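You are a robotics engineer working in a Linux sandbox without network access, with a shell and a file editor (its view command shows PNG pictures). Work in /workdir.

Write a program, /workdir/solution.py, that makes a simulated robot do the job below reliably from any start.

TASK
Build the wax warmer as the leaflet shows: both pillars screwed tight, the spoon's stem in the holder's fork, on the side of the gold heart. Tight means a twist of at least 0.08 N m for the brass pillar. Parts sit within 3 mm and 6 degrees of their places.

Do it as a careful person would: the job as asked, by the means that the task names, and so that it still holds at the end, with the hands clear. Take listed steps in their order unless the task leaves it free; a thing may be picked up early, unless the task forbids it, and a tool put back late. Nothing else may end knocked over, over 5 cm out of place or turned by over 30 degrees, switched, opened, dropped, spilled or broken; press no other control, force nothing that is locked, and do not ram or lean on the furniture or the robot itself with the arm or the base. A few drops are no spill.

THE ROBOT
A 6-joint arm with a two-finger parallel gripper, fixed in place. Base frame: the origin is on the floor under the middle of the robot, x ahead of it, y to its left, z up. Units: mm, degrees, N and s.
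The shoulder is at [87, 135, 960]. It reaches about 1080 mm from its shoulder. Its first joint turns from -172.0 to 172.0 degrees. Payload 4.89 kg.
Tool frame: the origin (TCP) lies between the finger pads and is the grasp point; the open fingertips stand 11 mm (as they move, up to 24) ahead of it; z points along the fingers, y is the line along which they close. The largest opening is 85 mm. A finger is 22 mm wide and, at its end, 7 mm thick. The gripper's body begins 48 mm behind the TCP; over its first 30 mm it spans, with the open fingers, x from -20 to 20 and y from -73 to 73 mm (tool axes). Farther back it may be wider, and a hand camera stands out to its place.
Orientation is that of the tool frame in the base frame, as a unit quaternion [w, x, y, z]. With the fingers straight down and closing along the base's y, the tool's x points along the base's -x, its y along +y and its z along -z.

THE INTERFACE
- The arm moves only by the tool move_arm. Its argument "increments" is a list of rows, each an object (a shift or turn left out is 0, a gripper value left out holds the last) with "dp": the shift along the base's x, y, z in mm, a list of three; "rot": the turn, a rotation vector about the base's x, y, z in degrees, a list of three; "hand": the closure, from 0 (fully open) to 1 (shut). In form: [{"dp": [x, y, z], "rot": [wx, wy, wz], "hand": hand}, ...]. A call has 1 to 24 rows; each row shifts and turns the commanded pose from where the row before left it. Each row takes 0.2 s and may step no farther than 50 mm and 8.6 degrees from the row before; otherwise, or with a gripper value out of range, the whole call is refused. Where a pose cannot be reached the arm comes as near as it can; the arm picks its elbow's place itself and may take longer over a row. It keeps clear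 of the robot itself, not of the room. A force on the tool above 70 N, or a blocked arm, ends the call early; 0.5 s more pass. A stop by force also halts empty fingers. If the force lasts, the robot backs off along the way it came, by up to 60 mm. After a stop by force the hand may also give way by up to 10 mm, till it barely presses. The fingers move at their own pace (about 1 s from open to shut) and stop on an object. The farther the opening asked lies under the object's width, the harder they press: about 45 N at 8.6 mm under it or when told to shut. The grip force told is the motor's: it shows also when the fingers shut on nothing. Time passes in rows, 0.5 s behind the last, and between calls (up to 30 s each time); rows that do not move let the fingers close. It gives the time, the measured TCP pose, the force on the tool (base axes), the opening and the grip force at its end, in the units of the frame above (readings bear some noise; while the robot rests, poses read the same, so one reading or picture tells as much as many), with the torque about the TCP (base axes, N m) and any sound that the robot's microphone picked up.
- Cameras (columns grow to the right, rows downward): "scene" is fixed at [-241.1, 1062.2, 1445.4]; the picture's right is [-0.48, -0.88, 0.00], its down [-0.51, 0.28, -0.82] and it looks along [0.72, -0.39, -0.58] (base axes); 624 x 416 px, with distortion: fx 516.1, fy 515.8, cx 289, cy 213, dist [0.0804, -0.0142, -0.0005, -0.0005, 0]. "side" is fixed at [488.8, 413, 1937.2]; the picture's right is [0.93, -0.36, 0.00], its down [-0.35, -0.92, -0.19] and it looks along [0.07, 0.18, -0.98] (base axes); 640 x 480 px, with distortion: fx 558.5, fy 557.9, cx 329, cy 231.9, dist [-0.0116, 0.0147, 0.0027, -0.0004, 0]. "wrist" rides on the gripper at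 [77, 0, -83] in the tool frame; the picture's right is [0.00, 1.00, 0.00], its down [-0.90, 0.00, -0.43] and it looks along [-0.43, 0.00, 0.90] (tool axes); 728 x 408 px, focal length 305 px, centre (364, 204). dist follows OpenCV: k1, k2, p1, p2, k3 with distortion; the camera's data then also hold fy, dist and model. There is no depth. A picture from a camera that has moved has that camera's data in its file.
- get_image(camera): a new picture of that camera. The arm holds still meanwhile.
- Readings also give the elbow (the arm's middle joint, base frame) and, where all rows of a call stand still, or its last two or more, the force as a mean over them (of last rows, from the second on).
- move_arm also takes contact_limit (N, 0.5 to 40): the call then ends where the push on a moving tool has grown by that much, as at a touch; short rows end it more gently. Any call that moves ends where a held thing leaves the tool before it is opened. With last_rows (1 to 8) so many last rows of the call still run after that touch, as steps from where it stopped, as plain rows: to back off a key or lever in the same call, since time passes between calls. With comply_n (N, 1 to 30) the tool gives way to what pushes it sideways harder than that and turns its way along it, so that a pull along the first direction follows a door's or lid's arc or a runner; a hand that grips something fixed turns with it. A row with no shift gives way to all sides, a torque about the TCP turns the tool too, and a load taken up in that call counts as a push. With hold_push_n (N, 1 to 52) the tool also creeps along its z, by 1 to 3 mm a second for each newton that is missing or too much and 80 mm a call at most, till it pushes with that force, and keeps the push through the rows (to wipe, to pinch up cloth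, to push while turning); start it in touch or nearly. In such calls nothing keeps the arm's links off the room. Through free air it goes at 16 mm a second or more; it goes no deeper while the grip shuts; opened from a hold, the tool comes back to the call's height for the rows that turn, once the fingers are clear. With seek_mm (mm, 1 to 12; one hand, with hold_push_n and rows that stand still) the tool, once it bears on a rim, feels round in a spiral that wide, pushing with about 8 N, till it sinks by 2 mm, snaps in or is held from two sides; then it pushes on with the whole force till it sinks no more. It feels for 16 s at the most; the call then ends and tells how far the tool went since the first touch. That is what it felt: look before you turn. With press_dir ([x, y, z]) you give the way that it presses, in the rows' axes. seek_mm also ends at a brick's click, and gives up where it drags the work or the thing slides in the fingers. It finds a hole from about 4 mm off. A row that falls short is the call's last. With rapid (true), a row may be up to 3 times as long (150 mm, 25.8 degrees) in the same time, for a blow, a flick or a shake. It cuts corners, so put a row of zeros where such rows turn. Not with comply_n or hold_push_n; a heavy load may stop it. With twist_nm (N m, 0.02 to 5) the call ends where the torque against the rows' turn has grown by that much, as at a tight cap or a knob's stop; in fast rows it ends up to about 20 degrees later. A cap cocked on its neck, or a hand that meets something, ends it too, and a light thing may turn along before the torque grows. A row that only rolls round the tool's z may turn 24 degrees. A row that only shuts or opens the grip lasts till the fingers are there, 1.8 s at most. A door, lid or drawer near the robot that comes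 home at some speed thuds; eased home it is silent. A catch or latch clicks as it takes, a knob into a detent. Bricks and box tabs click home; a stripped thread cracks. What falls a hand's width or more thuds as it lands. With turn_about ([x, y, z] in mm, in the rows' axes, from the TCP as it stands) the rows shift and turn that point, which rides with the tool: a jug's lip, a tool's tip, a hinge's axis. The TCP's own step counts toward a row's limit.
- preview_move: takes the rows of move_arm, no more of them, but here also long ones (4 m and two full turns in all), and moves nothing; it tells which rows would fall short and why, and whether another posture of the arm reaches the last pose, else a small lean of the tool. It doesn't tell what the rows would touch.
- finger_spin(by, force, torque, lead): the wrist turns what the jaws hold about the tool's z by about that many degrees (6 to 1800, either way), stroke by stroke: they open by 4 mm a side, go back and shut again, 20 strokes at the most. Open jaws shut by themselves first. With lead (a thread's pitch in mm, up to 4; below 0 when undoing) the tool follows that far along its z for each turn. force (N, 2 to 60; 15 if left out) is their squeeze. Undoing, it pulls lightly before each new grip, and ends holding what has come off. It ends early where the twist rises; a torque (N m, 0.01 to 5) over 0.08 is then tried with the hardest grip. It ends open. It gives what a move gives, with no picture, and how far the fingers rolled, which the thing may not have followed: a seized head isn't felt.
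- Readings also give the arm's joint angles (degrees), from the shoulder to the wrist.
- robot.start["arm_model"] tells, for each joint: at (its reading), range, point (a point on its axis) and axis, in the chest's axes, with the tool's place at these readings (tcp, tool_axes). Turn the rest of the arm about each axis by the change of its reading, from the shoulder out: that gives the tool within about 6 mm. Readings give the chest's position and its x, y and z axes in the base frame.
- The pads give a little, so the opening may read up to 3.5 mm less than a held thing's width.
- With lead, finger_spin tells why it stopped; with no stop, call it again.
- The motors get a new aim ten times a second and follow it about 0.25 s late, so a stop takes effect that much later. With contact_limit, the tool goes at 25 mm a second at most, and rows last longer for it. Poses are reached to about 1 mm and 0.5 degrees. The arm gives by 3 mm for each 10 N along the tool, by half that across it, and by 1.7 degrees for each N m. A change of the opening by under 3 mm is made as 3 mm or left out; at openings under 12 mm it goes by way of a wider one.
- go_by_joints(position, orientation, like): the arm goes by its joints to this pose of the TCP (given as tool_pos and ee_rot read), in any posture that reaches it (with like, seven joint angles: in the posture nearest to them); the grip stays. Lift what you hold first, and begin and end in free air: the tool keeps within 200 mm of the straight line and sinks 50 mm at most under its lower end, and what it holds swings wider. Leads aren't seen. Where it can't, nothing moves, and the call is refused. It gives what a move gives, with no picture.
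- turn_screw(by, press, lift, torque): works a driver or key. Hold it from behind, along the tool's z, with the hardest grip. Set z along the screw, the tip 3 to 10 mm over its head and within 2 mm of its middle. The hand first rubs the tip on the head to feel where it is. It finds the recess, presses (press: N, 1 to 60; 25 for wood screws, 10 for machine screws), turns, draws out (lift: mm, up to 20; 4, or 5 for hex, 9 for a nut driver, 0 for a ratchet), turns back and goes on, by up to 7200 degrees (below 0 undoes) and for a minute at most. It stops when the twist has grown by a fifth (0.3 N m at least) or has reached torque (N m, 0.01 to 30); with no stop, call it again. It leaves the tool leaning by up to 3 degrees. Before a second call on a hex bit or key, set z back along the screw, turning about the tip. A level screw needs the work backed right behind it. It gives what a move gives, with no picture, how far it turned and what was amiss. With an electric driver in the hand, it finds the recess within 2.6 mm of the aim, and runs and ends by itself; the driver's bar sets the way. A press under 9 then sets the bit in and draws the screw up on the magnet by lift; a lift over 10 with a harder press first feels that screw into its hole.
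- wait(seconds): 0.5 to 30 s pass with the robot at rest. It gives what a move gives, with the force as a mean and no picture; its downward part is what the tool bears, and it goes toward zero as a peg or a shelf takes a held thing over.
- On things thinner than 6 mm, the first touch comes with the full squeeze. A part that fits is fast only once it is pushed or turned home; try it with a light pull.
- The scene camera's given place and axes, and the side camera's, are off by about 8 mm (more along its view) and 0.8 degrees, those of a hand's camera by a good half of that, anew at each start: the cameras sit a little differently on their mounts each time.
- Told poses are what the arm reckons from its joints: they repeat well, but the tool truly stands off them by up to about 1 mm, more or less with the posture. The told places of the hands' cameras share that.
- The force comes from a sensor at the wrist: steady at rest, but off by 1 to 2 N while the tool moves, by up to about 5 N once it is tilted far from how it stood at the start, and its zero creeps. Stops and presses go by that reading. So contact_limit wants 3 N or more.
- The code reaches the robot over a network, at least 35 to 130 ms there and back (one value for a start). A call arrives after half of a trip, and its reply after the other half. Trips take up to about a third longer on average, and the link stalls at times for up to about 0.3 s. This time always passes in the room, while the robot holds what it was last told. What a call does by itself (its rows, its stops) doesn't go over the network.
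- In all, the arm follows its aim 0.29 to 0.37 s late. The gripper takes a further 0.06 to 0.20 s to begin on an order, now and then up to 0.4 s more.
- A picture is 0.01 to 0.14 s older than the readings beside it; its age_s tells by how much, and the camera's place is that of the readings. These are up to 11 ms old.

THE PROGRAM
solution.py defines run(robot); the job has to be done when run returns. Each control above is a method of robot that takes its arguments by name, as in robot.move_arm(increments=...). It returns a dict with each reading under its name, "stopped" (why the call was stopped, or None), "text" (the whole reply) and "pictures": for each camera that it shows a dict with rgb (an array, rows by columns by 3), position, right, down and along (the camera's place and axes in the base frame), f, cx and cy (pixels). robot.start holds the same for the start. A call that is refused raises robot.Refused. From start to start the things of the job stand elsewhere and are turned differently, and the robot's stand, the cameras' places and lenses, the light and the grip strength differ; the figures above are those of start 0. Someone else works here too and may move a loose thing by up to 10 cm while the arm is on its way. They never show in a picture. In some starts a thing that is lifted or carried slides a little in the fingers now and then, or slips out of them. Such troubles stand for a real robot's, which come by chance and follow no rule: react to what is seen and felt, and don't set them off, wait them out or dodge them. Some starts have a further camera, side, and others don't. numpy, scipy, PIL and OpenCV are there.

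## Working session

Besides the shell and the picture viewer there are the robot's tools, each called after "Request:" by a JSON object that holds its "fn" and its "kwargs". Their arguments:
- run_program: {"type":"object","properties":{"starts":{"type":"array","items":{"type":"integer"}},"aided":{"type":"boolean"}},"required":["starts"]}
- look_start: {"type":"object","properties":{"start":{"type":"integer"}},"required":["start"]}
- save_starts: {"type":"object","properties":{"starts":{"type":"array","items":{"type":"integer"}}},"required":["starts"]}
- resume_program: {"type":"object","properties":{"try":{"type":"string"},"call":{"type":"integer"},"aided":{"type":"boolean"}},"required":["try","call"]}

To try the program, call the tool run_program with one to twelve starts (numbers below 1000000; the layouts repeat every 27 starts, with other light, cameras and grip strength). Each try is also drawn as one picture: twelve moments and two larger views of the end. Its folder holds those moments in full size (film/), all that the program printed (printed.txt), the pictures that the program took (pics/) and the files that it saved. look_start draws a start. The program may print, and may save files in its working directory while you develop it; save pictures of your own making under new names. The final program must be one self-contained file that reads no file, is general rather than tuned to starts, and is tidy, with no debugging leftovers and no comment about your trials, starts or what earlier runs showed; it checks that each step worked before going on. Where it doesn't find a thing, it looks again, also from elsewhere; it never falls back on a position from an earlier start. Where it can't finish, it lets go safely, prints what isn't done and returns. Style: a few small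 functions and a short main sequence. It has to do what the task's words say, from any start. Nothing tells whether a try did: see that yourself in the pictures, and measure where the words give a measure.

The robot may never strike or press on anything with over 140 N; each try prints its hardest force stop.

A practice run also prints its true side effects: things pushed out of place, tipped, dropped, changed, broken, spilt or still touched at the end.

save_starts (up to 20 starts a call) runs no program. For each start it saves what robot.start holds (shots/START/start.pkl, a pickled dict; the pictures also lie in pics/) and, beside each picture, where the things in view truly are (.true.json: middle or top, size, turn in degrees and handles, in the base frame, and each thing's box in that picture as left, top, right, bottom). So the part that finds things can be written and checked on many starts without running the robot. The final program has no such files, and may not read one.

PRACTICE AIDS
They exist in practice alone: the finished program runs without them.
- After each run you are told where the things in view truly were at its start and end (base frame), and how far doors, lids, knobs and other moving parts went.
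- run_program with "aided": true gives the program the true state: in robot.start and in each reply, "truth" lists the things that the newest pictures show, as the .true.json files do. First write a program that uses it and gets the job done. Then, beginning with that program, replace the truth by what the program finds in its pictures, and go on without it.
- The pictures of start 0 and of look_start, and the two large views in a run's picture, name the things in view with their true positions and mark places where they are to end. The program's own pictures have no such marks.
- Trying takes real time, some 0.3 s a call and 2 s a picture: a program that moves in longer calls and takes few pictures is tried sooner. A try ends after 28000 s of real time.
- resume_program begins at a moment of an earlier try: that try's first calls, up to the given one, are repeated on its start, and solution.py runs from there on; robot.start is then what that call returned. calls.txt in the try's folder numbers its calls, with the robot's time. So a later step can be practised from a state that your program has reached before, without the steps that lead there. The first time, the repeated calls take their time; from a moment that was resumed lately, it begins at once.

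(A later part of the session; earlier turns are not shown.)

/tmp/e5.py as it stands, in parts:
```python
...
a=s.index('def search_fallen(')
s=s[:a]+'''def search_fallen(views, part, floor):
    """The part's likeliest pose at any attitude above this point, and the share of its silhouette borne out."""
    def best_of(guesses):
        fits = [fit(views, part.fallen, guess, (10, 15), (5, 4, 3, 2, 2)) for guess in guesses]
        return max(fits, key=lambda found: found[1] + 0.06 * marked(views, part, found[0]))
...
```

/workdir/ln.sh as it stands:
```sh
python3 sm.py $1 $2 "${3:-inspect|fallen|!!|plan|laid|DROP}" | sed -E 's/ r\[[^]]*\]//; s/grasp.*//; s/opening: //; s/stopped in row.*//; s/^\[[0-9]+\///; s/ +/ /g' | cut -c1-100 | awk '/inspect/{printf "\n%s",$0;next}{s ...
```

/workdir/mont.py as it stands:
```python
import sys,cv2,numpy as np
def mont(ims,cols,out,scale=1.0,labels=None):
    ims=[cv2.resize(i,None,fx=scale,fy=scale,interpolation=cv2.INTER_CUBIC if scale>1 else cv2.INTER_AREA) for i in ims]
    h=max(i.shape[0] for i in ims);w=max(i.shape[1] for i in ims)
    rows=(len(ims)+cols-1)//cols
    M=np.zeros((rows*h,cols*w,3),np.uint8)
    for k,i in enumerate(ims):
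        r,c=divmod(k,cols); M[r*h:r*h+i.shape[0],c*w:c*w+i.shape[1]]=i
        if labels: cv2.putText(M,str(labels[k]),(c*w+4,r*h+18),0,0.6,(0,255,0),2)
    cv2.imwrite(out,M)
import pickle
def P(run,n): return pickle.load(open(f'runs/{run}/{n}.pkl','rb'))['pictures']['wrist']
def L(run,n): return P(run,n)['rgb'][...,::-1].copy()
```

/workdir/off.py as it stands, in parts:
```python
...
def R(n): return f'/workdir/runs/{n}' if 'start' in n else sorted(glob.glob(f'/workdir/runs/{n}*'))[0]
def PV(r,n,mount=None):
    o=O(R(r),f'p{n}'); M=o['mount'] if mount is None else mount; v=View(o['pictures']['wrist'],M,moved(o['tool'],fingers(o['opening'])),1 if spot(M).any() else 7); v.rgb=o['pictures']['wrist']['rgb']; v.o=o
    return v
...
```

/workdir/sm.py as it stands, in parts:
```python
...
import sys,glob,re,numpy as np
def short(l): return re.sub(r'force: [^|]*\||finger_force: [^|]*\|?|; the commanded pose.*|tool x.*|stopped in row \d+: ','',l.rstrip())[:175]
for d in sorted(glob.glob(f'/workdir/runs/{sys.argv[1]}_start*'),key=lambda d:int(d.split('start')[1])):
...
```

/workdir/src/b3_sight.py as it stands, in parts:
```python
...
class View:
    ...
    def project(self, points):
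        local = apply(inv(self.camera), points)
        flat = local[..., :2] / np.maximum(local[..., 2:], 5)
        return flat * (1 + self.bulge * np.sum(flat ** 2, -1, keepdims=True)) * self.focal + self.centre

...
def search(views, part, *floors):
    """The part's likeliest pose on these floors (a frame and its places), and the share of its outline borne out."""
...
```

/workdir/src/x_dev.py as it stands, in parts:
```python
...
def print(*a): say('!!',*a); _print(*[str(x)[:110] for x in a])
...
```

Request:
{"fn": "run_program", "kwargs": {"starts": [2,10,4,13,20,25], "aided": true}}

```text
start 2: the program ran to its end; ended at 2898 s after 1984 calls; force stops 0; side effects: none; picture: runs/028_start2/film.png
truly, at the start (base frame, mm): tea light middle [554.0, 757.0, 767.0], turned 128.0 degrees; brass spoon holder middle [691.0, 514.0, 773.0], turned -45.0 degrees; copper melting spoon middle [759.0, 436.0, 773.0], turned -45.0 degrees; brass pillar middle [356.0, 725.0, 769.0], turned 157.0 degrees; brass pillar middle [474.0, 690.0, 769.0], turned -147.0 degrees; iron warmer base middle [562.0, 619.0, 772.0], turned -45.0 degrees
truly, at the end (base frame, mm): tea light middle [562.0, 619.0, 778.0], turned 149.0 degrees; brass spoon holder middle [561.0, 617.0, 836.0], turned -46.0 degrees; copper melting spoon middle [559.0, 586.0, 813.0], turned -37.0 degrees; brass pillar middle [598.0, 583.0, 808.0], turned -153.0 degrees; brass pillar middle [527.0, 654.0, 808.0], turned 127.0 degrees; iron warmer base middle [562.0, 619.0, 772.0], turned -45.0 degrees; wax warmer board middle [562.0, 619.0, 762.0], turned -45.0 degrees; glitter jar middle [829.0, 624.0, 806.0], turned -45.0 degrees; ink dauber middle [806.0, 709.0,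 809.0], turned -45.0 degrees; memo block middle [735.0, 835.0, 780.0], turned -45.0 degrees; memo block middle [680.0, 890.0, 785.0], turned -45.0 degrees; note tray middle [707.0, 863.0, 777.0], turned -45.0 degrees; paint bottle middle [914.0, 601.0, 828.0], turned -45.0 degrees; paint bottle middle [868.0, 771.0, 828.0], turned -45.0 degrees; tool carousel turntable middle [891.0, 686.0, 800.0], turned to -0.0 degrees (shut 0.0, open 360.0)
truly, parts that move: tool carousel turntable turns from 0 (shut) to 360 (open) degrees: -0 at the start, -0 to -0 on the way, -0 at the end; desk top right drawer slides from 0 (shut) to 330 (open) mm: 0 at the start, 0 to 0 on the way, 0 at the end
Not done: spoon (the spoon will not go into its place).
calls 1984 pics 419

start 10: the program ran to its end; ended at 2968 s after 2017 calls; force stops 0; side effects: none; picture: runs/028_start10/film.png
truly, at the start (base frame, mm): tea light middle [355.0, 822.0, 767.0], turned -137.0 degrees; brass spoon holder middle [691.0, 585.0, 773.0], turned -45.0 degrees; copper melting spoon middle [752.0, 455.0, 761.0], turned -81.0 degrees; brass pillar middle [370.0, 677.0, 760.0], turned 62.0 degrees; brass pillar middle [402.0, 953.0, 767.0], turned 88.0 degrees
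truly, at the end (base frame, mm): tea light middle [562.0, 689.0, 778.0], turned -155.0 degrees; brass spoon holder middle [561.0, 688.0, 836.0], turned -45.0 degrees; copper melting spoon middle [557.0, 646.0, 812.0], turned -56.0 degrees; brass pillar middle [597.0, 654.0, 808.0], turned 168.0 degrees; brass pillar middle [527.0, 725.0, 808.0], turned 126.0 degrees; iron warmer base middle [562.0, 690.0, 772.0], turned -45.0 degrees; wax warmer board middle [562.0, 689.0, 762.0], turned -45.0 degrees; glitter jar middle [829.0, 694.0, 806.0], turned -45.0 degrees; ink dauber middle [806.0, 779.0, 809.0], turned -45.0 degrees; memo block middle [735.0, 906.0, 780.0], turned -45.0 degrees; memo block middle [680.0, 960.0, 785.0], turned -45.0 degrees; note tray middle [707.0, 933.0, 777.0], turned -45.0 degrees; paint bottle middle [914.0, 672.0, 828.0], turned -45.0 degrees; paint bottle middle [868.0, 842.0, 828.0], turned -45.0 degrees; tool carousel turntable middle [891.0, 757.0, 800.0], turned to -0.0 degrees (shut 0.0, open 360.0); tool carousel middle [891.0, 757.0, 757.0], turned -45.0 degrees
truly, parts that move: tool carousel turntable turns from 0 (shut) to 360 (open) degrees: -0 at the start, -0 to -0 on the way, -0 at the end; desk bottom right drawer slides from 0 (shut) to 330 (open) mm: 0 at the start, 0 to 0 on the way, 0 at the end; desk top right drawer slides from 0 (shut) to 330 (open) mm: 0 at the start, 0 to 0 on the way, 0 at the end
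Not done: spoon (the spoon will not go into its place).
calls 2017 pics 417

start 4: the program ran to its end; ended at 1566 s after 990 calls; force stops 0; side effects: none; picture: runs/028_start4/film.png
truly, at the start (base frame, mm): tea light middle [345.0, 694.0, 767.0], turned 131.0 degrees; brass spoon holder middle [691.0, 444.0, 773.0], turned -45.0 degrees; copper melting spoon middle [759.0, 366.0, 773.0], turned -45.0 degrees; brass pillar middle [570.0, 687.0, 766.0], turned 17.0 degrees; brass pillar middle [325.0, 608.0, 760.0], turned -136.0 degrees; iron warmer base middle [562.0, 548.0, 772.0], turned -45.0 degrees; wax warmer board middle [562.0, 548.0, 762.0], turned -45.0 degrees
truly, at the end (base frame, mm): tea light middle [563.0, 549.0, 778.0], turned 140.0 degrees; brass spoon holder middle [561.0, 546.0, 836.0], turned -45.0 degrees; copper melting spoon middle [531.0, 517.0, 833.0], turned -45.0 degrees; brass pillar middle [597.0, 513.0, 808.0], turned -72.0 degrees; brass pillar middle [527.0, 583.0, 808.0], turned 89.0 degrees; iron warmer base middle [562.0, 548.0, 772.0], turned -45.0 degrees; wax warmer board middle [562.0, 548.0, 762.0], turned -45.0 degrees; glitter jar middle [829.0, 553.0, 806.0], turned -45.0 degrees; ink dauber middle [806.0, 638.0, 809.0], turned -45.0 degrees; desk middle drawer middle [510.0, 493.0, 641.0], slid to 0.0 (shut 0.0, open 330.0); memo block middle [734.0, 765.0, 780.0], turned -45.0 degrees; memo block middle [680.0, 819.0, 785.0], turned -45.0 degrees; note tray middle [707.0, 792.0, 777.0], turned -45.0 degrees; paint bottle middle [868.0, 701.0, 828.0], turned -45.0 degrees; paint bottle middle [914.0, 531.0, 828.0], turned -45.0 degrees; tool carousel turntable middle [891.0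, 616.0, 800.0], turned to -0.0 degrees (shut 0.0, open 360.0)
truly, parts that move: desk middle drawer slides from 0 (shut) to 330 (open) mm: 0 at the start, 0 to 0 on the way, 0 at the end; tool carousel turntable turns from 0 (shut) to 360 (open) degrees: -0 at the start, -0 to -0 on the way, -0 at the end; desk top left drawer slides from 0 (shut) to 330 (open) mm: 0 at the start, 0 to 0 on the way, 0 at the end; desk bottom left drawer slides from 0 (shut) to 330 (open) mm: 0 at the start, 0 to 0 on the way, 0 at the end; desk top right drawer slides from 0 (shut) to 330 (open) mm: 0 at the start, 0 to 0 on the way, 0 at the end
The wax warmer is built.
calls 990 pics 190

start 13: the program ran to its end; ended at 1407 s after 894 calls; force stops 0; side effects: none; picture: runs/028_start13/film.png
truly, at the start (base frame, mm): tea light middle [559.0, 569.0, 767.0], turned -129.0 degrees; brass spoon holder middle [710.0, 521.0, 773.0], turned -91.0 degrees; copper melting spoon middle [853.0, 448.0, 760.0], turned 176.0 degrees; brass pillar middle [423.0, 859.0, 769.0], turned 130.0 degrees; brass pillar middle [476.0, 584.0, 760.0], turned 67.0 degrees
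truly, at the end (base frame, mm): tea light middle [598.0, 655.0, 778.0], turned 38.0 degrees; brass spoon holder middle [596.0, 653.0, 836.0], turned -45.0 degrees; copper melting spoon middle [567.0, 624.0, 833.0], turned -45.0 degrees; brass pillar middle [562.0, 689.0, 808.0], turned -150.0 degrees; brass pillar middle [633.0, 619.0, 808.0], turned -65.0 degrees; iron warmer base middle [598.0, 654.0, 772.0], turned -45.0 degrees; wax warmer board middle [598.0, 654.0, 762.0], turned -45.0 degrees; glitter jar middle [864.0, 659.0, 806.0], turned -45.0 degrees; ink dauber middle [841.0, 744.0, 809.0], turned -45.0 degrees; memo block middle [770.0, 870.0, 780.0], turned -45.0 degrees; memo block middle [716.0, 925.0, 785.0], turned -45.0 degrees; note tray middle [742.0, 898.0, 777.0], turned -45.0 degrees; paint bottle middle [904.0, 806.0, 828.0], turned -45.0 degrees; paint bottle middle [949.0, 636.0, 828.0], turned -45.0 degrees; tool carousel turntable middle [926.0, 721.0, 800.0], turned to -0.0 degrees (shut 0.0, open 360.0)
truly, parts that move: desk middle drawer slides from 0 (shut) to 330 (open) mm: 0 at the start, 0 to 0 on the way, 0 at the end; tool carousel turntable turns from 0 (shut) to 360 (open) degrees: -0 at the start, -0 to -0 on the way, -0 at the end; desk top right drawer slides from 0 (shut) to 330 (open) mm: 0 at the start, 0 to 0 on the way, 0 at the end; desk bottom left drawer slides from 0 (shut) to 330 (open) mm: 0 at the start, 0 to 0 on the way, 0 at the end
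The wax warmer is built.
calls 894 pics 166

start 20: the program ran to its end; ended at 2218 s after 1564 calls; force stops 0; side effects: none; picture: runs/028_start20/film.png
truly, at the start (base frame, mm): tea light middle [386.0, 696.0, 767.0], turned 112.0 degrees; brass spoon holder middle [663.0, 418.0, 765.0], turned -46.0 degrees; copper melting spoon middle [838.0, 340.0, 763.0], turned 36.0 degrees; brass pillar middle [479.0, 754.0, 769.0], turned -12.0 degrees; brass pillar middle [638.0, 728.0, 760.0], turned -99.0 degrees; iron warmer base middle [597.0, 583.0, 772.0], turned -45.0 degrees; wax warmer board middle [597.0, 583.0, 762.0], turned -45.0 degrees
truly, at the end (base frame, mm): tea light middle [598.0, 583.0, 778.0], turned 144.0 degrees; brass spoon holder middle [595.0, 581.0, 836.0], turned -45.0 degrees; copper melting spoon middle [634.0, 594.0, 814.0], turned -63.0 degrees; brass pillar middle [562.0, 619.0, 808.0], turned 162.0 degrees; brass pillar middle [633.0, 548.0, 808.0], turned 103.0 degrees; iron warmer base middle [597.0, 583.0, 772.0], turned -45.0 degrees; wax warmer board middle [597.0, 583.0, 762.0], turned -45.0 degrees; ink dauber middle [841.0, 673.0, 809.0], turned -45.0 degrees; glitter jar middle [864.0, 588.0, 806.0], turned -45.0 degrees; memo block middle [770.0, 800.0, 780.0], turned -45.0 degrees; memo block middle [716.0, 854.0, 785.0], turned -45.0 degrees; note tray middle [742.0, 827.0, 777.0], turned -45.0 degrees; paint bottle middle [904.0, 736.0, 828.0], turned -45.0 degrees; paint bottle middle [949.0, 566.0, 828.0], turned -45.0 degrees; tool carousel turntable middle [926.0, 651.0, 800.0], turned to -0.0 degrees (shut 0.0, open 360.0)
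truly, parts that move: tool carousel turntable turns from 0 (shut) to 360 (open) degrees: -0 at the start, -0 to -0 on the way, -0 at the end; desk top right drawer slides from 0 (shut) to 330 (open) mm: 0 at the start, 0 to 0 on the way, 0 at the end; desk bottom right drawer slides from 0 (shut) to 330 (open) mm: 0 at the start, 0 to 0 on the way, 0 at the end
Not done: spoon (the spoon will not go into its place).
calls 1564 pics 338

start 25: the program ran to its end; ended at 1700 s after 1070 calls; force stops 0; side effects: none; picture: runs/028_start25/film.png
truly, at the start (base frame, mm): tea light middle [453.0, 488.0, 767.0], turned -49.0 degrees; brass spoon holder middle [709.0, 319.0, 773.0], turned -131.0 degrees; copper melting spoon middle [806.0, 213.0, 759.0], turned 135.0 degrees; brass pillar middle [524.0, 396.0, 769.0], turned 148.0 degrees; brass pillar middle [372.0, 616.0, 769.0], turned -146.0 degrees; iron warmer base middle [598.0, 442.0, 772.0], turned -45.0 degrees; wax warmer board middle [598.0, 442.0, 762.0], turned -45.0 degrees; glitter jar middle [864.0, 447.0, 806.0], turned -45.0 degrees; ink dauber middle [841.0, 532.0, 809.0], turned -45.0 degrees
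truly, at the end (base frame, mm): tea light middle [598.0, 443.0, 778.0], turned -39.0 degrees; brass spoon holder middle [596.0, 440.0, 836.0], turned -46.0 degrees; copper melting spoon middle [567.0, 411.0, 833.0], turned -45.0 degrees; brass pillar middle [633.0, 407.0, 808.0], turned -37.0 degrees; brass pillar middle [562.0, 478.0, 808.0], turned 153.0 degrees; iron warmer base middle [598.0, 442.0, 772.0], turned -45.0 degrees; wax warmer board middle [597.0, 442.0, 762.0], turned -45.0 degrees; glitter jar middle [864.0, 447.0, 806.0], turned -45.0 degrees; ink dauber middle [841.0, 532.0, 809.0], turned -45.0 degrees; memo block middle [770.0, 658.0, 780.0], turned -45.0 degrees; memo block middle [716.0, 713.0, 785.0], turned -45.0 degrees; note tray middle [742.0, 686.0, 777.0], turned -45.0 degrees; paint bottle middle [904.0, 594.0, 828.0], turned -45.0 degrees; paint bottle middle [949.0, 424.0, 828.0], turned -45.0 degrees; tool carousel turntable middle [926.0, 509.0, 800.0], turned to -0.0 degrees (shut 0.0, open 360.0)
truly, parts that move: tool carousel turntable turns from 0 (shut) to 360 (open) degrees: -0 at the start, -0 to -0 on the way, -0 at the end; desk top right drawer slides from 0 (shut) to 330 (open) mm: 0 at the start, 0 to 0 on the way, 0 at the end
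The wax warmer is built.
calls 1070 pics 201
```

```bash
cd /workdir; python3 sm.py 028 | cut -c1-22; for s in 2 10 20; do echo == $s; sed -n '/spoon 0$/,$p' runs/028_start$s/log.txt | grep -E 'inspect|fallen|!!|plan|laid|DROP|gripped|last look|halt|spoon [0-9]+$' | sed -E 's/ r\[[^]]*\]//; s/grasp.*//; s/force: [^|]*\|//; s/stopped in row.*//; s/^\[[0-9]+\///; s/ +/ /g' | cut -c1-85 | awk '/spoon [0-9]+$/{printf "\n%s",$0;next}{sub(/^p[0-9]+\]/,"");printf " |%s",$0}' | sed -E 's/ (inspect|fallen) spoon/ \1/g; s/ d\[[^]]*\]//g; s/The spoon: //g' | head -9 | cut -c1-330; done
```

```text
2 rounds 333921 | min 
4 rounds 42365 | min i
10 rounds 4221221 | mi
13 rounds 32383 | min 
20 rounds 422121 | min
25 rounds 52285 | min 
== 2

p178] spoon 0 | inspect 0.92 e[-0.3 0. 1.2] tilt 0/0 mark 1.00 | plan 29.46 tilt 0.28 0.00 open 23  | last look 0.94 | gripped opening: 12.4 | finger_force: 37.3 | DROP spoon 1 10 [232. 55. 40.] | !! dropped on purpose.
p187] spoon 1 | inspect 0.18 e[-231.4 155.4 57.5] tilt 22/0 mark 0.30 | fallen 0.34 e[-188.8 169.3 43.2] tilt 111/0 | inspect 0.87 e[ 0.1 -0.1 0.9] tilt 0/0 mark 1.00 | plan 29.26 tilt 0.43 0.00 open 23  | last look 0.95 | gripped opening: 12.4 | finger_force: 37.9 | DROP spoon 8 10 [-0. -0. 97.] | !! dropped on purpose.
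p199] spoon 2 | inspect 0.17 e[-35.3 2.9 20.6] tilt 27/58 mark 0.25 | fallen 0.35 e[ 61.6 56.8 -87. ] tilt 112/58 | inspect 0.77 e[ 0.3 -0.5 1.4] tilt 58/58 mark 1.00 | fallen 0.37 e[27.2 31.3 1.7] tilt 108/58 | !! it is nowhere to be seen.
p210] spoon 3 | inspect 0.18 e[-35.3 2.8 19.1] tilt 29/58 mark 0.26 | fallen 0.19 e[19.6 37.5 -4.1] tilt 65/58 | inspect 0.78 e[ 0.3 -0.7 1.7] tilt 58/58 mark 1.00 | fallen 0.26 e[22. 31.1 0.5] tilt 69/58 | !! it is nowhere to be seen.
p221] spoon 4 | inspect 0.19 e[-22.5 12.8 16.8] tilt 65/58 mark 0.51 | fallen 0.33 e[24.5 33.2 -0.9] tilt 112/58 | inspect 0.42 e[-91. 270.4 -62.6] tilt 73/58 mark 0. | fallen 0.42 e[-61.3 348.3 -16.2] tilt 102/58 | !! it is nowhere to be seen.
p232] spoon 5 | inspect 0.18 e[-35.1 2.7 21.1] tilt 26/58 mark 0.26 | fallen 0.27 e[22.4 28.3 -0.1] tilt 74/58 | inspect 0.75 e[ 0.4 -0.4 1.2] tilt 58/58 mark 1.00 | fallen 0.34 e[29. 25.3 0.6] tilt 64/58 | !! it is nowhere to be seen.
p243] spoon 6 | inspect 0.17 e[-34.5 0.4 17. ] tilt 32/58 mark 0.34 | fallen 0.30 e[26.5 27.5 -2.5] tilt 112/58 | inspect 0.73 e[ 0.3 -0.6 1.4] tilt 58/58 mark 1.00 | fallen 0.31 e[19.3 25.9 5.4] tilt 76/58 | !! it is nowhere to be seen.
p254] spoon 7 | inspect 0.18 e[-34. 4.9 23.6] tilt 20/58 mark 0.35 | fallen 0.35 e[32.9 28.2 1.2] tilt 116/58 | inspect 0.44 e[-86.6 266.1 -62.3] tilt 70/58 mark 0 | fallen 0.40 e[-65.9 354.3 -16.5] tilt 46/58 | !! it is nowhere to be seen.
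== 10

p175] spoon 0 | inspect 0.93 e[ 0.9 -0. 1.2] tilt 1/1 mark 1.00 | plan 28.82 tilt 0.93 0.00 open 23  | last look 0.87 | gripped opening: 12.3 | finger_force: 31.0 | !! it slipped or caught as it was lifted.
p184] spoon 1 | inspect 0.21 e[-214.6 210.6 65.9] tilt 4/1 mark 0.42 | fallen 0.27 e[-171.2 227.7 50.8] tilt 105/1 | inspect 0.93 e[ 1.4 -0.3 1.4] tilt 1/1 mark 1.00 | plan 29.46 tilt 1.24 0.00 open 23  | last look 0.92 | gripped opening: 12.3 | finger_force: 30.4 | DROP spoon 1 10 [281. 5. 29.] | !! dropped on purpose.
p196] spoon 2 | inspect 0.18 e[-204.8 205.7 71.1] tilt 2/1 mark 0.41 | fallen 0.29 e[-162.1 224.4 53.5] tilt 111/1 | inspect 0.92 e[ 1.6 -0.7 1.2] tilt 1/1 mark 1.00 | plan 28.53 tilt 9.10 10.00 open 23  | last look 0.94 | gripped opening: 12.3 | finger_force: 31.0 | DROP spoon 8 10 [ 0. 0. 100.] | !! dropped on purpose.
p208] spoon 3 | inspect 0.22 e[-15.8 5. 18. ] tilt 2/52 mark 0.65 | fallen 0.32 e[38. 33.9 2.6] tilt 105/52 | inspect 0.25 e[ -7.5 19.9 -39.9] tilt 35/52 mark 0.10 | fallen 0.22 e[ 33. 50.9 -17.2] tilt 78/52 | !! it is nowhere to be seen.
p219] spoon 4 | inspect 0.19 e[-31.2 16.3 21.6] tilt 24/52 mark 0.31 | fallen 0.42 e[39.4 31.7 3.2] tilt 111/52 | inspect 0.46 e[-93.9 286.5 -58.9] tilt 72/52 mark 0 | fallen 0.42 e[-50.3 363.4 -9.8] tilt 36/52 | !! it is nowhere to be seen.
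p230] spoon 5 | inspect 0.19 e[-29.3 11.8 31.1] tilt 24/52 mark 0.28 | fallen 0.32 e[ 25.4 48.7 -14.1] tilt 61/52 | inspect 0.26 e[ 12.2 24.1 -14.6] tilt 58/52 mark 1.00 | fallen 0.30 e[14.1 25.8 2.6] tilt 85/52 | !! it is nowhere to be seen.
p241] spoon 6 | inspect 0.20 e[-19.4 10.2 11. ] tilt 7/52 mark 0.38 | fallen 0.30 e[24.3 47. -4.2] tilt 64/52 | inspect 0.77 e[1.6 0.6 1.2] tilt 52/52 mark 1.00 | fallen 0.26 e[27.5 33.8 1.8] tilt 70/52 | !! it is nowhere to be seen.
p252] spoon 7 | inspect 0.19 e[-30.6 16.1 22.6] tilt 24/52 mark 0.30 | fallen 0.44 e[38.3 32.6 5.2] tilt 119/52 | inspect 0.76 e[1.2 0.4 1.9] tilt 52/52 mark 1.00 | fallen 0.24 e[24.1 27.5 4.8] tilt 101/52 | !! it is nowhere to be seen.
== 20

p99] spoon 0 | inspect 0.92 e[-1.5 -1.1 0. ] tilt 12/12 mark 1.00 | plan 30.03 tilt 11.88 0.00 open 23  | last look 0.70 | gripped opening: 12.3 | finger_force: 20.4 | DROP spoon 5 13 [142. 40. 60.] | !! dropped on purpose.
p108] spoon 1 | inspect 0.18 e[-178.9 109.6 59.9] tilt 2/4 mark 0.40 | fallen 0.27 e[-132.6 123.7 42.1] tilt 78/4 | inspect 0.88 e[-0.5 -0.7 0.2] tilt 4/4 mark 1.00 | plan 25.20 tilt 4.00 0.00 open 23  | last look 0.82 | gripped opening: 12.3 | finger_force: 21.2 | DROP spoon 6 9 [19. 14. 94.] | !! dropped on purpose.
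p120] spoon 2 | inspect 0.18 e[-57.6 14.9 -0.5] tilt 15/2 mark 0.32 | fallen 0.25 e[ 3.7 46. -26.5] tilt 57/2 | inspect 0.82 e[-0.4 0.1 0.8] tilt 3/2 mark 1.00 | plan 29.09 tilt 9.33 12.00 open 23  | last look 0.74 | gripped opening: 12.0 | finger_force: 21.1 | DROP spoon 1 2 [20. 16. 90.] | !! dropped on purpose.
p132] spoon 3 | inspect 0.17 e[-58.4 16.5 -2.8] tilt 1/2 mark 0.47 | fallen 0.38 e[-13.4 -9.3 -11.7] tilt 89/60 | inspect 0.26 e[-182. -239.1 -25.2] tilt 82/4 mark  | fallen 0.27 e[-173.3 -92.8 145. ] tilt 158/13 | !! it is nowhere to be seen.
p143] spoon 4 | inspect 0.17 e[-37. 17.4 13.3] tilt 53/2 mark 0.27 | fallen 0.27 e[-48.6 -4.9 2.5] tilt 114/60 | inspect 0.26 e[-16.1 -1.4 18.3] tilt 46/60 mark 0.52 | fallen 0.32 e[-33.1 5.7 -1.5] tilt 92/60 | !! it is nowhere to be seen.
p154] spoon 5 | inspect 0.16 e[-41.7 19.2 19.4] tilt 45/2 mark -0.24 | fallen 0.30 e[-29.1 -21.4 -1.6] tilt 111/60 | inspect 0.25 e[-32.8 7. 28.4] tilt 59/60 mark -0.66 | fallen 0.26 e[-30.7 4. -0.4] tilt 92/60 | !! it is nowhere to be seen.
p165] spoon 6 | inspect 0.18 e[-58.9 14.5 -6. ] tilt 23/2 mark 0.41 | fallen 0.36 e[-12.3 -8.2 -13.6] tilt 92/60 | inspect 0.26 e[-180.4 -241.2 -24.5] tilt 81/4 mark | fallen 0.05 e[ -64.8 -220.1 31.9] tilt 60/2 | !! it is nowhere to be seen.
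p176] spoon 7 | inspect 0.16 e[-53.6 16.7 8.3] tilt 16/2 mark 0.27 | fallen 0.31 e[-25.9 -24.2 -9.5] tilt 71/60 | inspect 0.18 e[-26.8 6.1 25. ] tilt 69/60 mark -0.25 | fallen 0.21 e[-33.8 6.2 -5. ] tilt 94/60 | !! it is nowhere to be seen.
```

```bash
cd /workdir; cat > t27.py <<'EOF'
from off import *
ims=[]
for r in('028_start2','028_start10','028_start20'):
    L=[l for l in open(R(r)+'/log.txt') if 'inspect spoon' in l]
    n=int(re.search(r'/p(\d+)',L[-1])[1])
    for i in(n-2,n-1,n):
        v=PV(r,i); t=[t for t in v.o['truth'] if 'melting' in t['name']]
        c=v.project(np.array(t[0]['centre'])[None])[0].astype(int) if t else (364,204); im=v.rgb[...,::-1]
        x=np.clip(c[0]-150,0,728-300); y=np.clip(c[1]-110,0,408-220); ims.append(im[y:y+220,x:x+300])
    print(r,n,t)
mont(ims,3,'v/a.png',1.6)
EOF
python3 t27.py
```

```text
028_start2 419 [{'name': 'copper melting spoon', 'centre': [559.0, 586.0, 813.0], 'size': [42.0, 130.0, 20.0], 'yaw': -37.0, 'tilt': 58, 'foot_top_z': [750.0, 877.0], 'n': 419}]
028_start10 417 [{'name': 'copper melting spoon', 'centre': [557.0, 646.0, 812.0], 'size': [42.0, 130.0, 20.0], 'yaw': -56.0, 'tilt': 52, 'foot_top_z': [753.0, 870.0], 'n': 417}]
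028_start20 338 [{'name': 'copper melting spoon', 'centre': [634.0, 594.0, 814.0], 'size': [42.0, 130.0, 20.0], 'yaw': -63.0, 'tilt': 60, 'foot_top_z': [751.0, 878.0], 'n': 338}]
```

View /workdir/v/a.png

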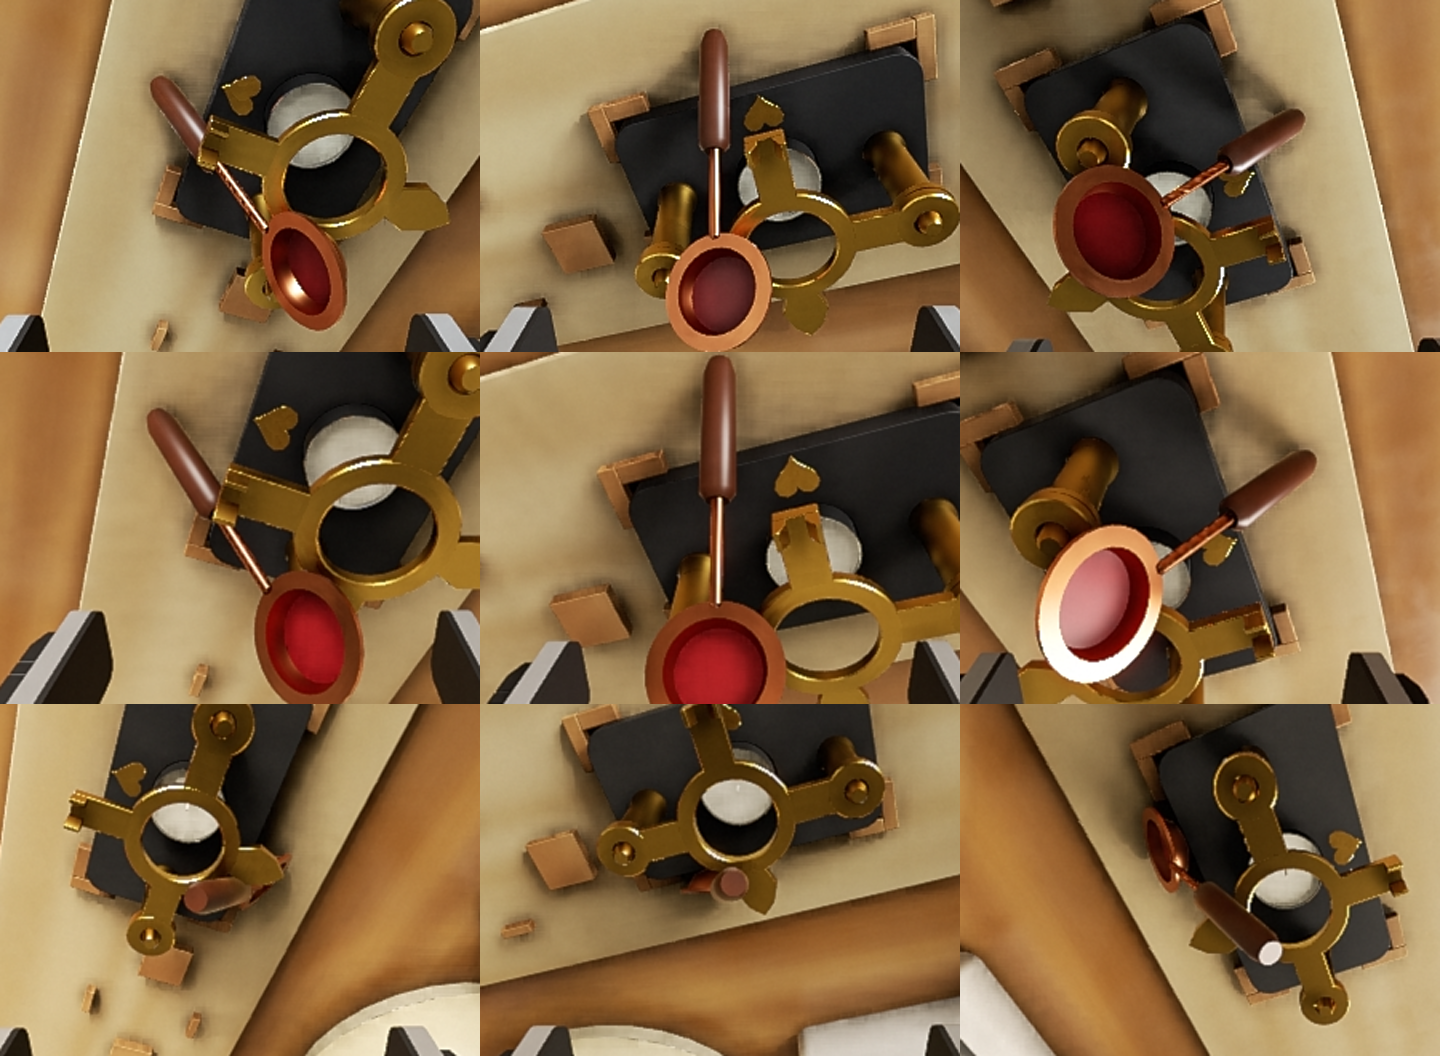

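```bash
cd /workdir && ls && wc -l src/*.py && cat build.sh && cat src/a_head.py src/b1_shapes.py
```

```text
build.sh
cal.pkl
coarse.pkl
crop.py
cs.py
cues.pkl
ed.py
fine.pkl
flip_test.txt
ft.py
g1.py
g2.py
g3.py
g4.py
geo.py
gt.pkl
lib_explore.py
lights.pkl
ln.sh
mont.py
off.py
pics
runs
shots
sm.py
solution.py
src
src_019
src_022
src_026
src_027
start0
t1.py
t10.py
t11.py
t12.py
t13.py
t14.py
t15.py
t16.py
t17.py
t18.py
t19.py
t2.py
t20.py
t21.py
t22.py
t23.py
t24.py
t25.py
t26.py
t27.py
t28.py
t29.py
t3.py
t30.py
t31.py
t32.py
t33.py
t34.py
t35.py
t36.py
t37.py
t4.py
t5.out
t5.py
t6.py
t7.py
t8.py
t9.py
v
   71 src/a_head.py
   51 src/b1_shapes.py
  142 src/b2_parts.py
  233 src/b3_sight.py
  120 src/c_arm.py
   86 src/d_room.py
  379 src/e_job.py
   55 src/x_dev.py
 1137 total
#!/bin/bash
# ./build.sh [final]
cd /workdir
if [ "$1" = final ]; then cat src/[a-e]*.py | grep -v '#dev$' > solution.py; else cat src/[a-e]*.py > solution.py; echo >> solution.py; cat src/x_dev.py >> solution.py; fi
python3 -c "exec(open('solution.py').read())" && wc -l solution.py
"""Builds the wax warmer: the tea light, two pillars screwed tight, the holder, and the spoon in its fork.

The parts are found by fitting their outlines to pictures from the wrist camera. Each one is looked at, moved or
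tightened, and looked at again, until the pictures show it in its place.
"""

from collections import namedtuple
from contextlib import suppress
from dataclasses import dataclass, field, replace
from itertools import chain, islice, product

import cv2
import numpy as np
from scipy.ndimage import gaussian_filter, gaussian_filter1d, map_coordinates, maximum_filter1d
from scipy.spatial import ConvexHull
from scipy.spatial.transform import Rotation

X, Y, Z = np.eye(3)


class Trouble(Exception):
    """A step did not go as it should have."""


# ---------------------------------------------------------------- poses (4 x 4, mm and degrees)

def pose(at=(0, 0, 0), turn=(0, 0, 0)):
    """The pose with this origin and rotation vector; both may be stacks."""
    turn = np.asarray(turn, float)
    T = np.tile(np.eye(4), turn.shape[:-1] + (1, 1))
    T[..., :3, :3] = Rotation.from_rotvec(turn, degrees=True).as_matrix()
    T[..., :3, 3] = at
    return T


def turn(axis, angle):
    return pose(turn=np.multiply.outer(angle, axis))


def turn_of(T):
    return Rotation.from_matrix(T[..., :3, :3]).as_rotvec(degrees=True)


def frame(at, z, x):
    """The pose whose z axis is z and whose x axis is nearest to x."""
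    return pose(at, Rotation.align_vectors([z, x], [Z, X], [np.inf, 1])[0].as_rotvec(degrees=True))


def apply(T, points):
    return np.asarray(points, float) @ np.swapaxes(T[..., :3, :3], -1, -2) + T[..., None, :3, 3]


def spot(T, point=(0, 0, 0)):
    return T[..., :3, :3] @ np.asarray(point, float) + T[..., :3, 3]


def raised(T, height):
    return pose(height * Z) @ T


def unit(vectors):
    return vectors / (norm(vectors, axis=-1, keepdims=True) + 1e-9)


def angle(a, b):
    return np.degrees(np.arccos(np.clip(np.sum(a * b, -1), -1, 1)))


inv, norm = np.linalg.inv, np.linalg.norm


# ---------------------------------------------------------------- shapes, as lists of convex pieces

def circle(radius, z=0, x=0, y=0, count=24):
    a = np.linspace(0, 2 * np.pi, count, endpoint=False)
    return np.c_[x + radius * np.cos(a), y + radius * np.sin(a), np.full(count, z)]


def lathe(profile, x=0, y=0):
    """A turned shape, from the (radius, z) points of its profile."""
    return [np.r_[circle(*low, x, y), circle(*high, x, y)] for low, high in zip(profile, profile[1:])]


def prism(corners, *heights):
    return [np.array([(c[0], c[1], z) for c in corners for z in heights], float)]


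def box(xs, ys, zs):
    return [cloud(xs, ys, zs)]


def cloud(xs, ys, zs):
    return np.array(list(product(xs, ys, zs)), float)


def tube(inner, outer, heights, x=0, count=24):
    edge = np.stack([circle(radius, 0, x, 0, count) for radius in (inner, outer)], 1)
    return [prism([*edge[i - 1], *edge[i]], *heights)[0] for i in range(count)]


def moved(T, pieces):
    return [apply(T, piece) for piece in pieces]


def paired(pieces):
    """The pieces, and the same turned half round z."""
    return pieces + moved(turn(Z, 180), pieces)


def fingertip(opening):
    """How far the fingertips stand ahead of the TCP."""
    return np.sqrt(57.15 ** 2 - (opening / 2 - 5.5) ** 2) - 32.9


def fingers(opening):
    """Pads, their backs and the linkage, in the tool frame."""
    y, z = opening / 2, fingertip(opening)
    knuckles = [(x, *yz) for x in (-19, 19) for yz in ((y + 3, z - 42), (y + 22, z - 40), (73, -62), (10, -70))]
    return paired(box((-11, 11), (y, y + 7), (z - 38, z)) + box((-11, 11), (y, y + 13.5), (z - 42, z - 7))
                  + [np.array(knuckles)])
```

```bash
cd /workdir && cat src/b2_parts.py
```

```text
# ---------------------------------------------------------------- the parts and the workplace

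Grip = namedtuple("Grip", "tools worth width shut")
Mark = namedtuple("Mark", "colour points around least")  # where a colour stands out, and by how much at the least


def grip(width, holds, pitches, depths, shut=0, worth=0):
    """Ways to hold a part where it is this wide, as tool poses in its frame, and what each is worth.

    A hold is a frame midway between the pads, with z along the fingers and y across them; the first lies best.
    The fingers lean about y by a pitch, their tips reach past the hold by a depth, and they close to shut.
    """
    hold, pitch, depth = map(np.array, zip(*product(holds, pitches, depths)))
    tools = hold @ turn(Y, pitch) @ pose(np.outer(depth - fingertip(width), Z), np.zeros((len(depth), 3)))
    astray = abs(norm(spot(hold), axis=1) - norm(spot(holds[0])))
    return Grip(tools, worth + 3.5 * np.sqrt(depth) - 0.15 * astray, width, shut)


def steep(width, holds, shut=0):
    """Grips for a part that lies upside down: from where a hold's x points, with the pads' corners past the hold."""
    return [grip(width, [hold @ pose(depth * Z, -pitch * Y) @ pose(-11 * X) for hold in holds], [0], [0], shut,
                 worth=2 * depth) for pitch in (50, 46, 42) for depth in (7, 5.5, 4, 2.5, 1.5)]


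def righting(grip):
    """The grip, worth the less the farther the hand would have to lean to lay the part the right way up."""
    tilt = angle(grip.tools[:, :3, 2], -Z)
    return grip._replace(worth=grip.worth - 0.1 * tilt - 0.5 * np.maximum(tilt - 100, 0))


@dataclass(eq=False)
class Part:
    name: str
    looks: list  # (colour, pieces): outlines that show against their surroundings
    hidden: list = field(default_factory=list)  # pieces that take room but show no sure outline
    rests: tuple = (pose(),)  # how it may lie on a flat top, the usual way first
    enough: float = 0.42  # the share of its outline that shows at the least where it is there
    round: bool = False  # alike all round its z axis
    entry: float = 0  # how far above its place it may first touch
    grips: list = ()
    rescues: list = ()  # grips for when it has fallen over
    mark: Mark = None  # what only its upper side shows

    def __post_init__(self):
        self.pieces = [piece for _, pieces in self.looks for piece in pieces] + self.hidden
        self.corners = np.concatenate(self.pieces)
        self.middle = (self.corners.min(0) + self.corners.max(0)) / 2
        self.size = np.ptp(self.corners, axis=0).max()
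        self.top = np.concatenate(self.looks[0][1])[:, 2].mean()  # the height of its first outline
        self.grips = [self.sifted(grip) for grip in self.grips]
        self.fallen = self  # the same part at any attitude, known by its whole silhouette
        if self.rescues:
            self.fallen = replace(self, looks=[(self.looks[0][0], self.pieces)], hidden=[],
                                  grips=map(righting, self.rescues), rescues=())

    def sifted(self, grip):
        """The grip without those tool poses at which the pads would meet a wider place, or the palm the part."""
        x, y, z = apply(inv(grip.tools), self.corners).T
        wider = (abs(x) < 13) & (abs(y) > grip.width / 2 + 0.5) & (z < fingertip(grip.width) + 2)
        keep = ~np.any(wider | (abs(x) < 25) & (z < -40), 0)
        return grip._replace(tools=grip.tools[keep], worth=grip.worth[keep])


ALL_ROUND = range(0, 360, 15)

BASE = Part("base", [
    ("dark", prism(np.concatenate([circle(12, 0, x, y) for x in (-58, 58) for y in (-30.5, 30.5)]), -16, 0)),
    ("bright", paired(lathe([(4, 0), (4, 8), (2.9, 10)], 50))
     + [np.r_[circle(4.6, 0.3, x, -29.7), [(0, -41, 0.3)]] for x in (-4.4, 4.4)])])

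LIGHT = Part(
    "tea light", [("pale", [circle(19, 16, count=36)])], lathe([(19, 0), (19, 16)]), enough=0.6, round=True, entry=5,
    grips=[grip(38, turn(Z, ALL_ROUND) @ frame([0, 0, 11.5], -Z, X), range(-45, 46, 15), (4.5, 2.5), shut=34.5)],
    rescues=[grip(38, turn(Z, ALL_ROUND) @ frame([0, 0, 9], -Z, X), ALL_ROUND, (5, 2.5), shut=34.5),
             *steep(38, turn(Z, ALL_ROUND) @ frame([4, 0, 7], Z, X), shut=34.5)],
    mark=Mark("fine", cloud(*[np.linspace(-1.5, 1.5, 7)] * 2, (16, 17, 18)), circle(7, 16), 0.008))  # wick

PITCH, THREAD = 1.25, 5.5  # of the studs, and how far above the base a pillar stands before it is turned
CROSSWISE = [grip(width, [turn(Z, roll) @ frame([0, 0, z], X, side)
                          for z in heights for roll in range(-42, 43, 7) for side in (Z, -Z)],
                  range(-40, 41, 10), (7.5, 6, 4.5, 3), worth=worth)
             for width, heights, worth in ((15, (27, 21, 34, 15, 40), 0), (22.8, (53,), -7))]
ENDWISE = grip(65, [frame([0, y, 32.5], X, side) for y in (0, -6, 6) for side in (Y, -Y)],
               range(-40, 41, 8), (7, 5), worth=-12)
PILLAR = Part(
    "pillar", [("brass", lathe([(9.3, 0), (9.3, 2.2), (7.5, 5.5), (7.5, 49), (11.4, 52.5), (11.4, 55)])
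                + lathe([(3.75, 55), (3.75, 63.3), (2.6, 65)]))],
    rests=(pose([-32, 0, 9.3], 87.7 * Y), pose()), round=True, entry=5, grips=[*CROSSWISE, ENDWISE])


def plate(*heights):
    """The holder's ring, eyes, fork arm and leaf."""
    leaf = (-5, 22), (5, 22), (-8.8, 32), (8.8, 32), (-5.6, 40.7), (5.6, 40.7), (0, 46.4)
    return (tube(17.7, 24, heights) + paired(tube(4.5, 11.5, heights, 50, 12) + box((22, 42), (-7, 7), heights))
            + box((-6.3, 6.3), (-46.5, -22), heights) + prism(leaf, *heights))


PRONG = np.r_[cloud((2.8, 6.3), (-2.8, 2.8), (0, 8)), cloud((5.3, 6.3), (-2.8, 2.8), [12])]
RING = turn(Z, range(45, 360, 90)) @ frame([0, 0, 2.5], -Z, X)
EYES = [turn(Z, half) @ pose(50 * X, spin * Z) @ frame([0, 0, 2.5], -Z, side)
        for half in (0, 180) for spin in (0, -20, 20) for side in (X, -X)]
HOLDER = Part(
    "holder", [("brass", plate(5))], plate(0, 5) + moved(pose(-43.7 * Y), paired([PRONG])), entry=10,
    grips=[grip(48, RING, range(-24, 25, 8), (6, 4, 2, 1)), grip(23, EYES, range(-32, 33, 8), (6, 4, 2), worth=-6)],
    rescues=[grip(48, RING, ALL_ROUND, (6, 2)), grip(23, EYES, ALL_ROUND, (6, 2)),
             grip(12.6, [frame([0, -42, 3], -Z, side) for side in (Y, -Y)], ALL_ROUND, (8, 5, 2)),
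             grip(5, [frame([x, y, 2.5], X, side) for x, y in ((50, 0), (-50, 0), (0, 37)) for side in (Y, -Y)],
                  ALL_ROUND, (8, 4), worth=-3),
             *steep(23, [frame([50 * side, 0, 2.5], Z, side * X) for side in (1, -1)])],
    mark=Mark("wine", *(cloud((-3.5, -2, 2, 3.5), (y - 1.5, y, y + 1.5), [5]) for y in (-42, -31)), 0.055))  # fork


def handle(rolls):
    return [turn(Y, roll) @ frame([0, y, 0], -Z, side) for y in (-68, -80, -92) for roll in rolls for side in (Y, -Y)]


SPOON = Part(
    "spoon", [("red", moved(turn(X, 90), lathe([(1.8, 20), (1.8, 55)])
                            + lathe([(3.7, 55), (6, 58), (6, 103), (4.3, 110)]))), ("wine", [circle(15.6)])],
    lathe([(8, -14), (17, -1.7)]) + lathe([(21, -1.7), (21, 0)]), rests=(pose([0, 0, 14], 4 * X),), entry=13,
    grips=[grip(12, handle(range(-48, 49, 12)), range(-30, 31, 10), (7, 5, 3.5, 2.3)),
           grip(42, [turn(Z, spin) @ frame([0, 0, -0.8], -Z, side) for spin in range(-45, 46, 15) for side in (Y, -Y)],
                range(-40, 41, 10), (6, 4, 2.5), worth=-5)],
    rescues=[grip(12, handle(ALL_ROUND), range(-75, 76, 15), (6, 3)),
             *steep(12, turn(Y, range(-24, 25, 8)) @ frame([0, -95, 0], Z, -Y))],
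    mark=Mark("wine", circle(6, -1.5), circle(18.5), 0.3))  # wax

# The workplace, from the middle of the base's top: x along the studs, y away from the robot.
DESK, BOARD = -25, -16
BASE_HEIGHT = 775  # roughly, above the floor
STANDS = (box((-300, 300), (-95, 95), (DESK, BOARD))
          + paired(box((52, 79), (22, 51), (BOARD, -6)) + box((52, 79), (-51, -22), (BOARD, -6)))
          + moved(pose([165, 19, 0]), paired(box((35, 65), (-15, 16), (BOARD, -8))
                                             + box((-10, 10), (33, 44), (BOARD, -8))))
          + lathe([(24, BOARD), (24, 2)], 266, 55) + box((250, 282), (9, 18), (BOARD, 2))
          + lathe([(3, BOARD), (3, -8)], -220, 8) + lathe([(3, BOARD), (3, -8)], -151, 42))
BACKDROP = ([box((-610, -178), (y, 400), [1.4 * (y - 112)])[0] for y in range(105, 290, 7)]  # leaflet
            + box((-157, 15), (199, 400), (0, 31)) + box((-146, 6), (210, 400), (0, 43))  # note tray
            + lathe([(127, 0), (127, 60)], 185, 281) + lathe([(110, 0), (110, 105)], 185, 281)  # carousel
            + lathe([(55, 0), (55, 135)], 385, 276) + box((440, 700), (195, 400), (0, 45))  # pens, tape
            + box((-610, 700), (345, 500), (0, 150)))
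```

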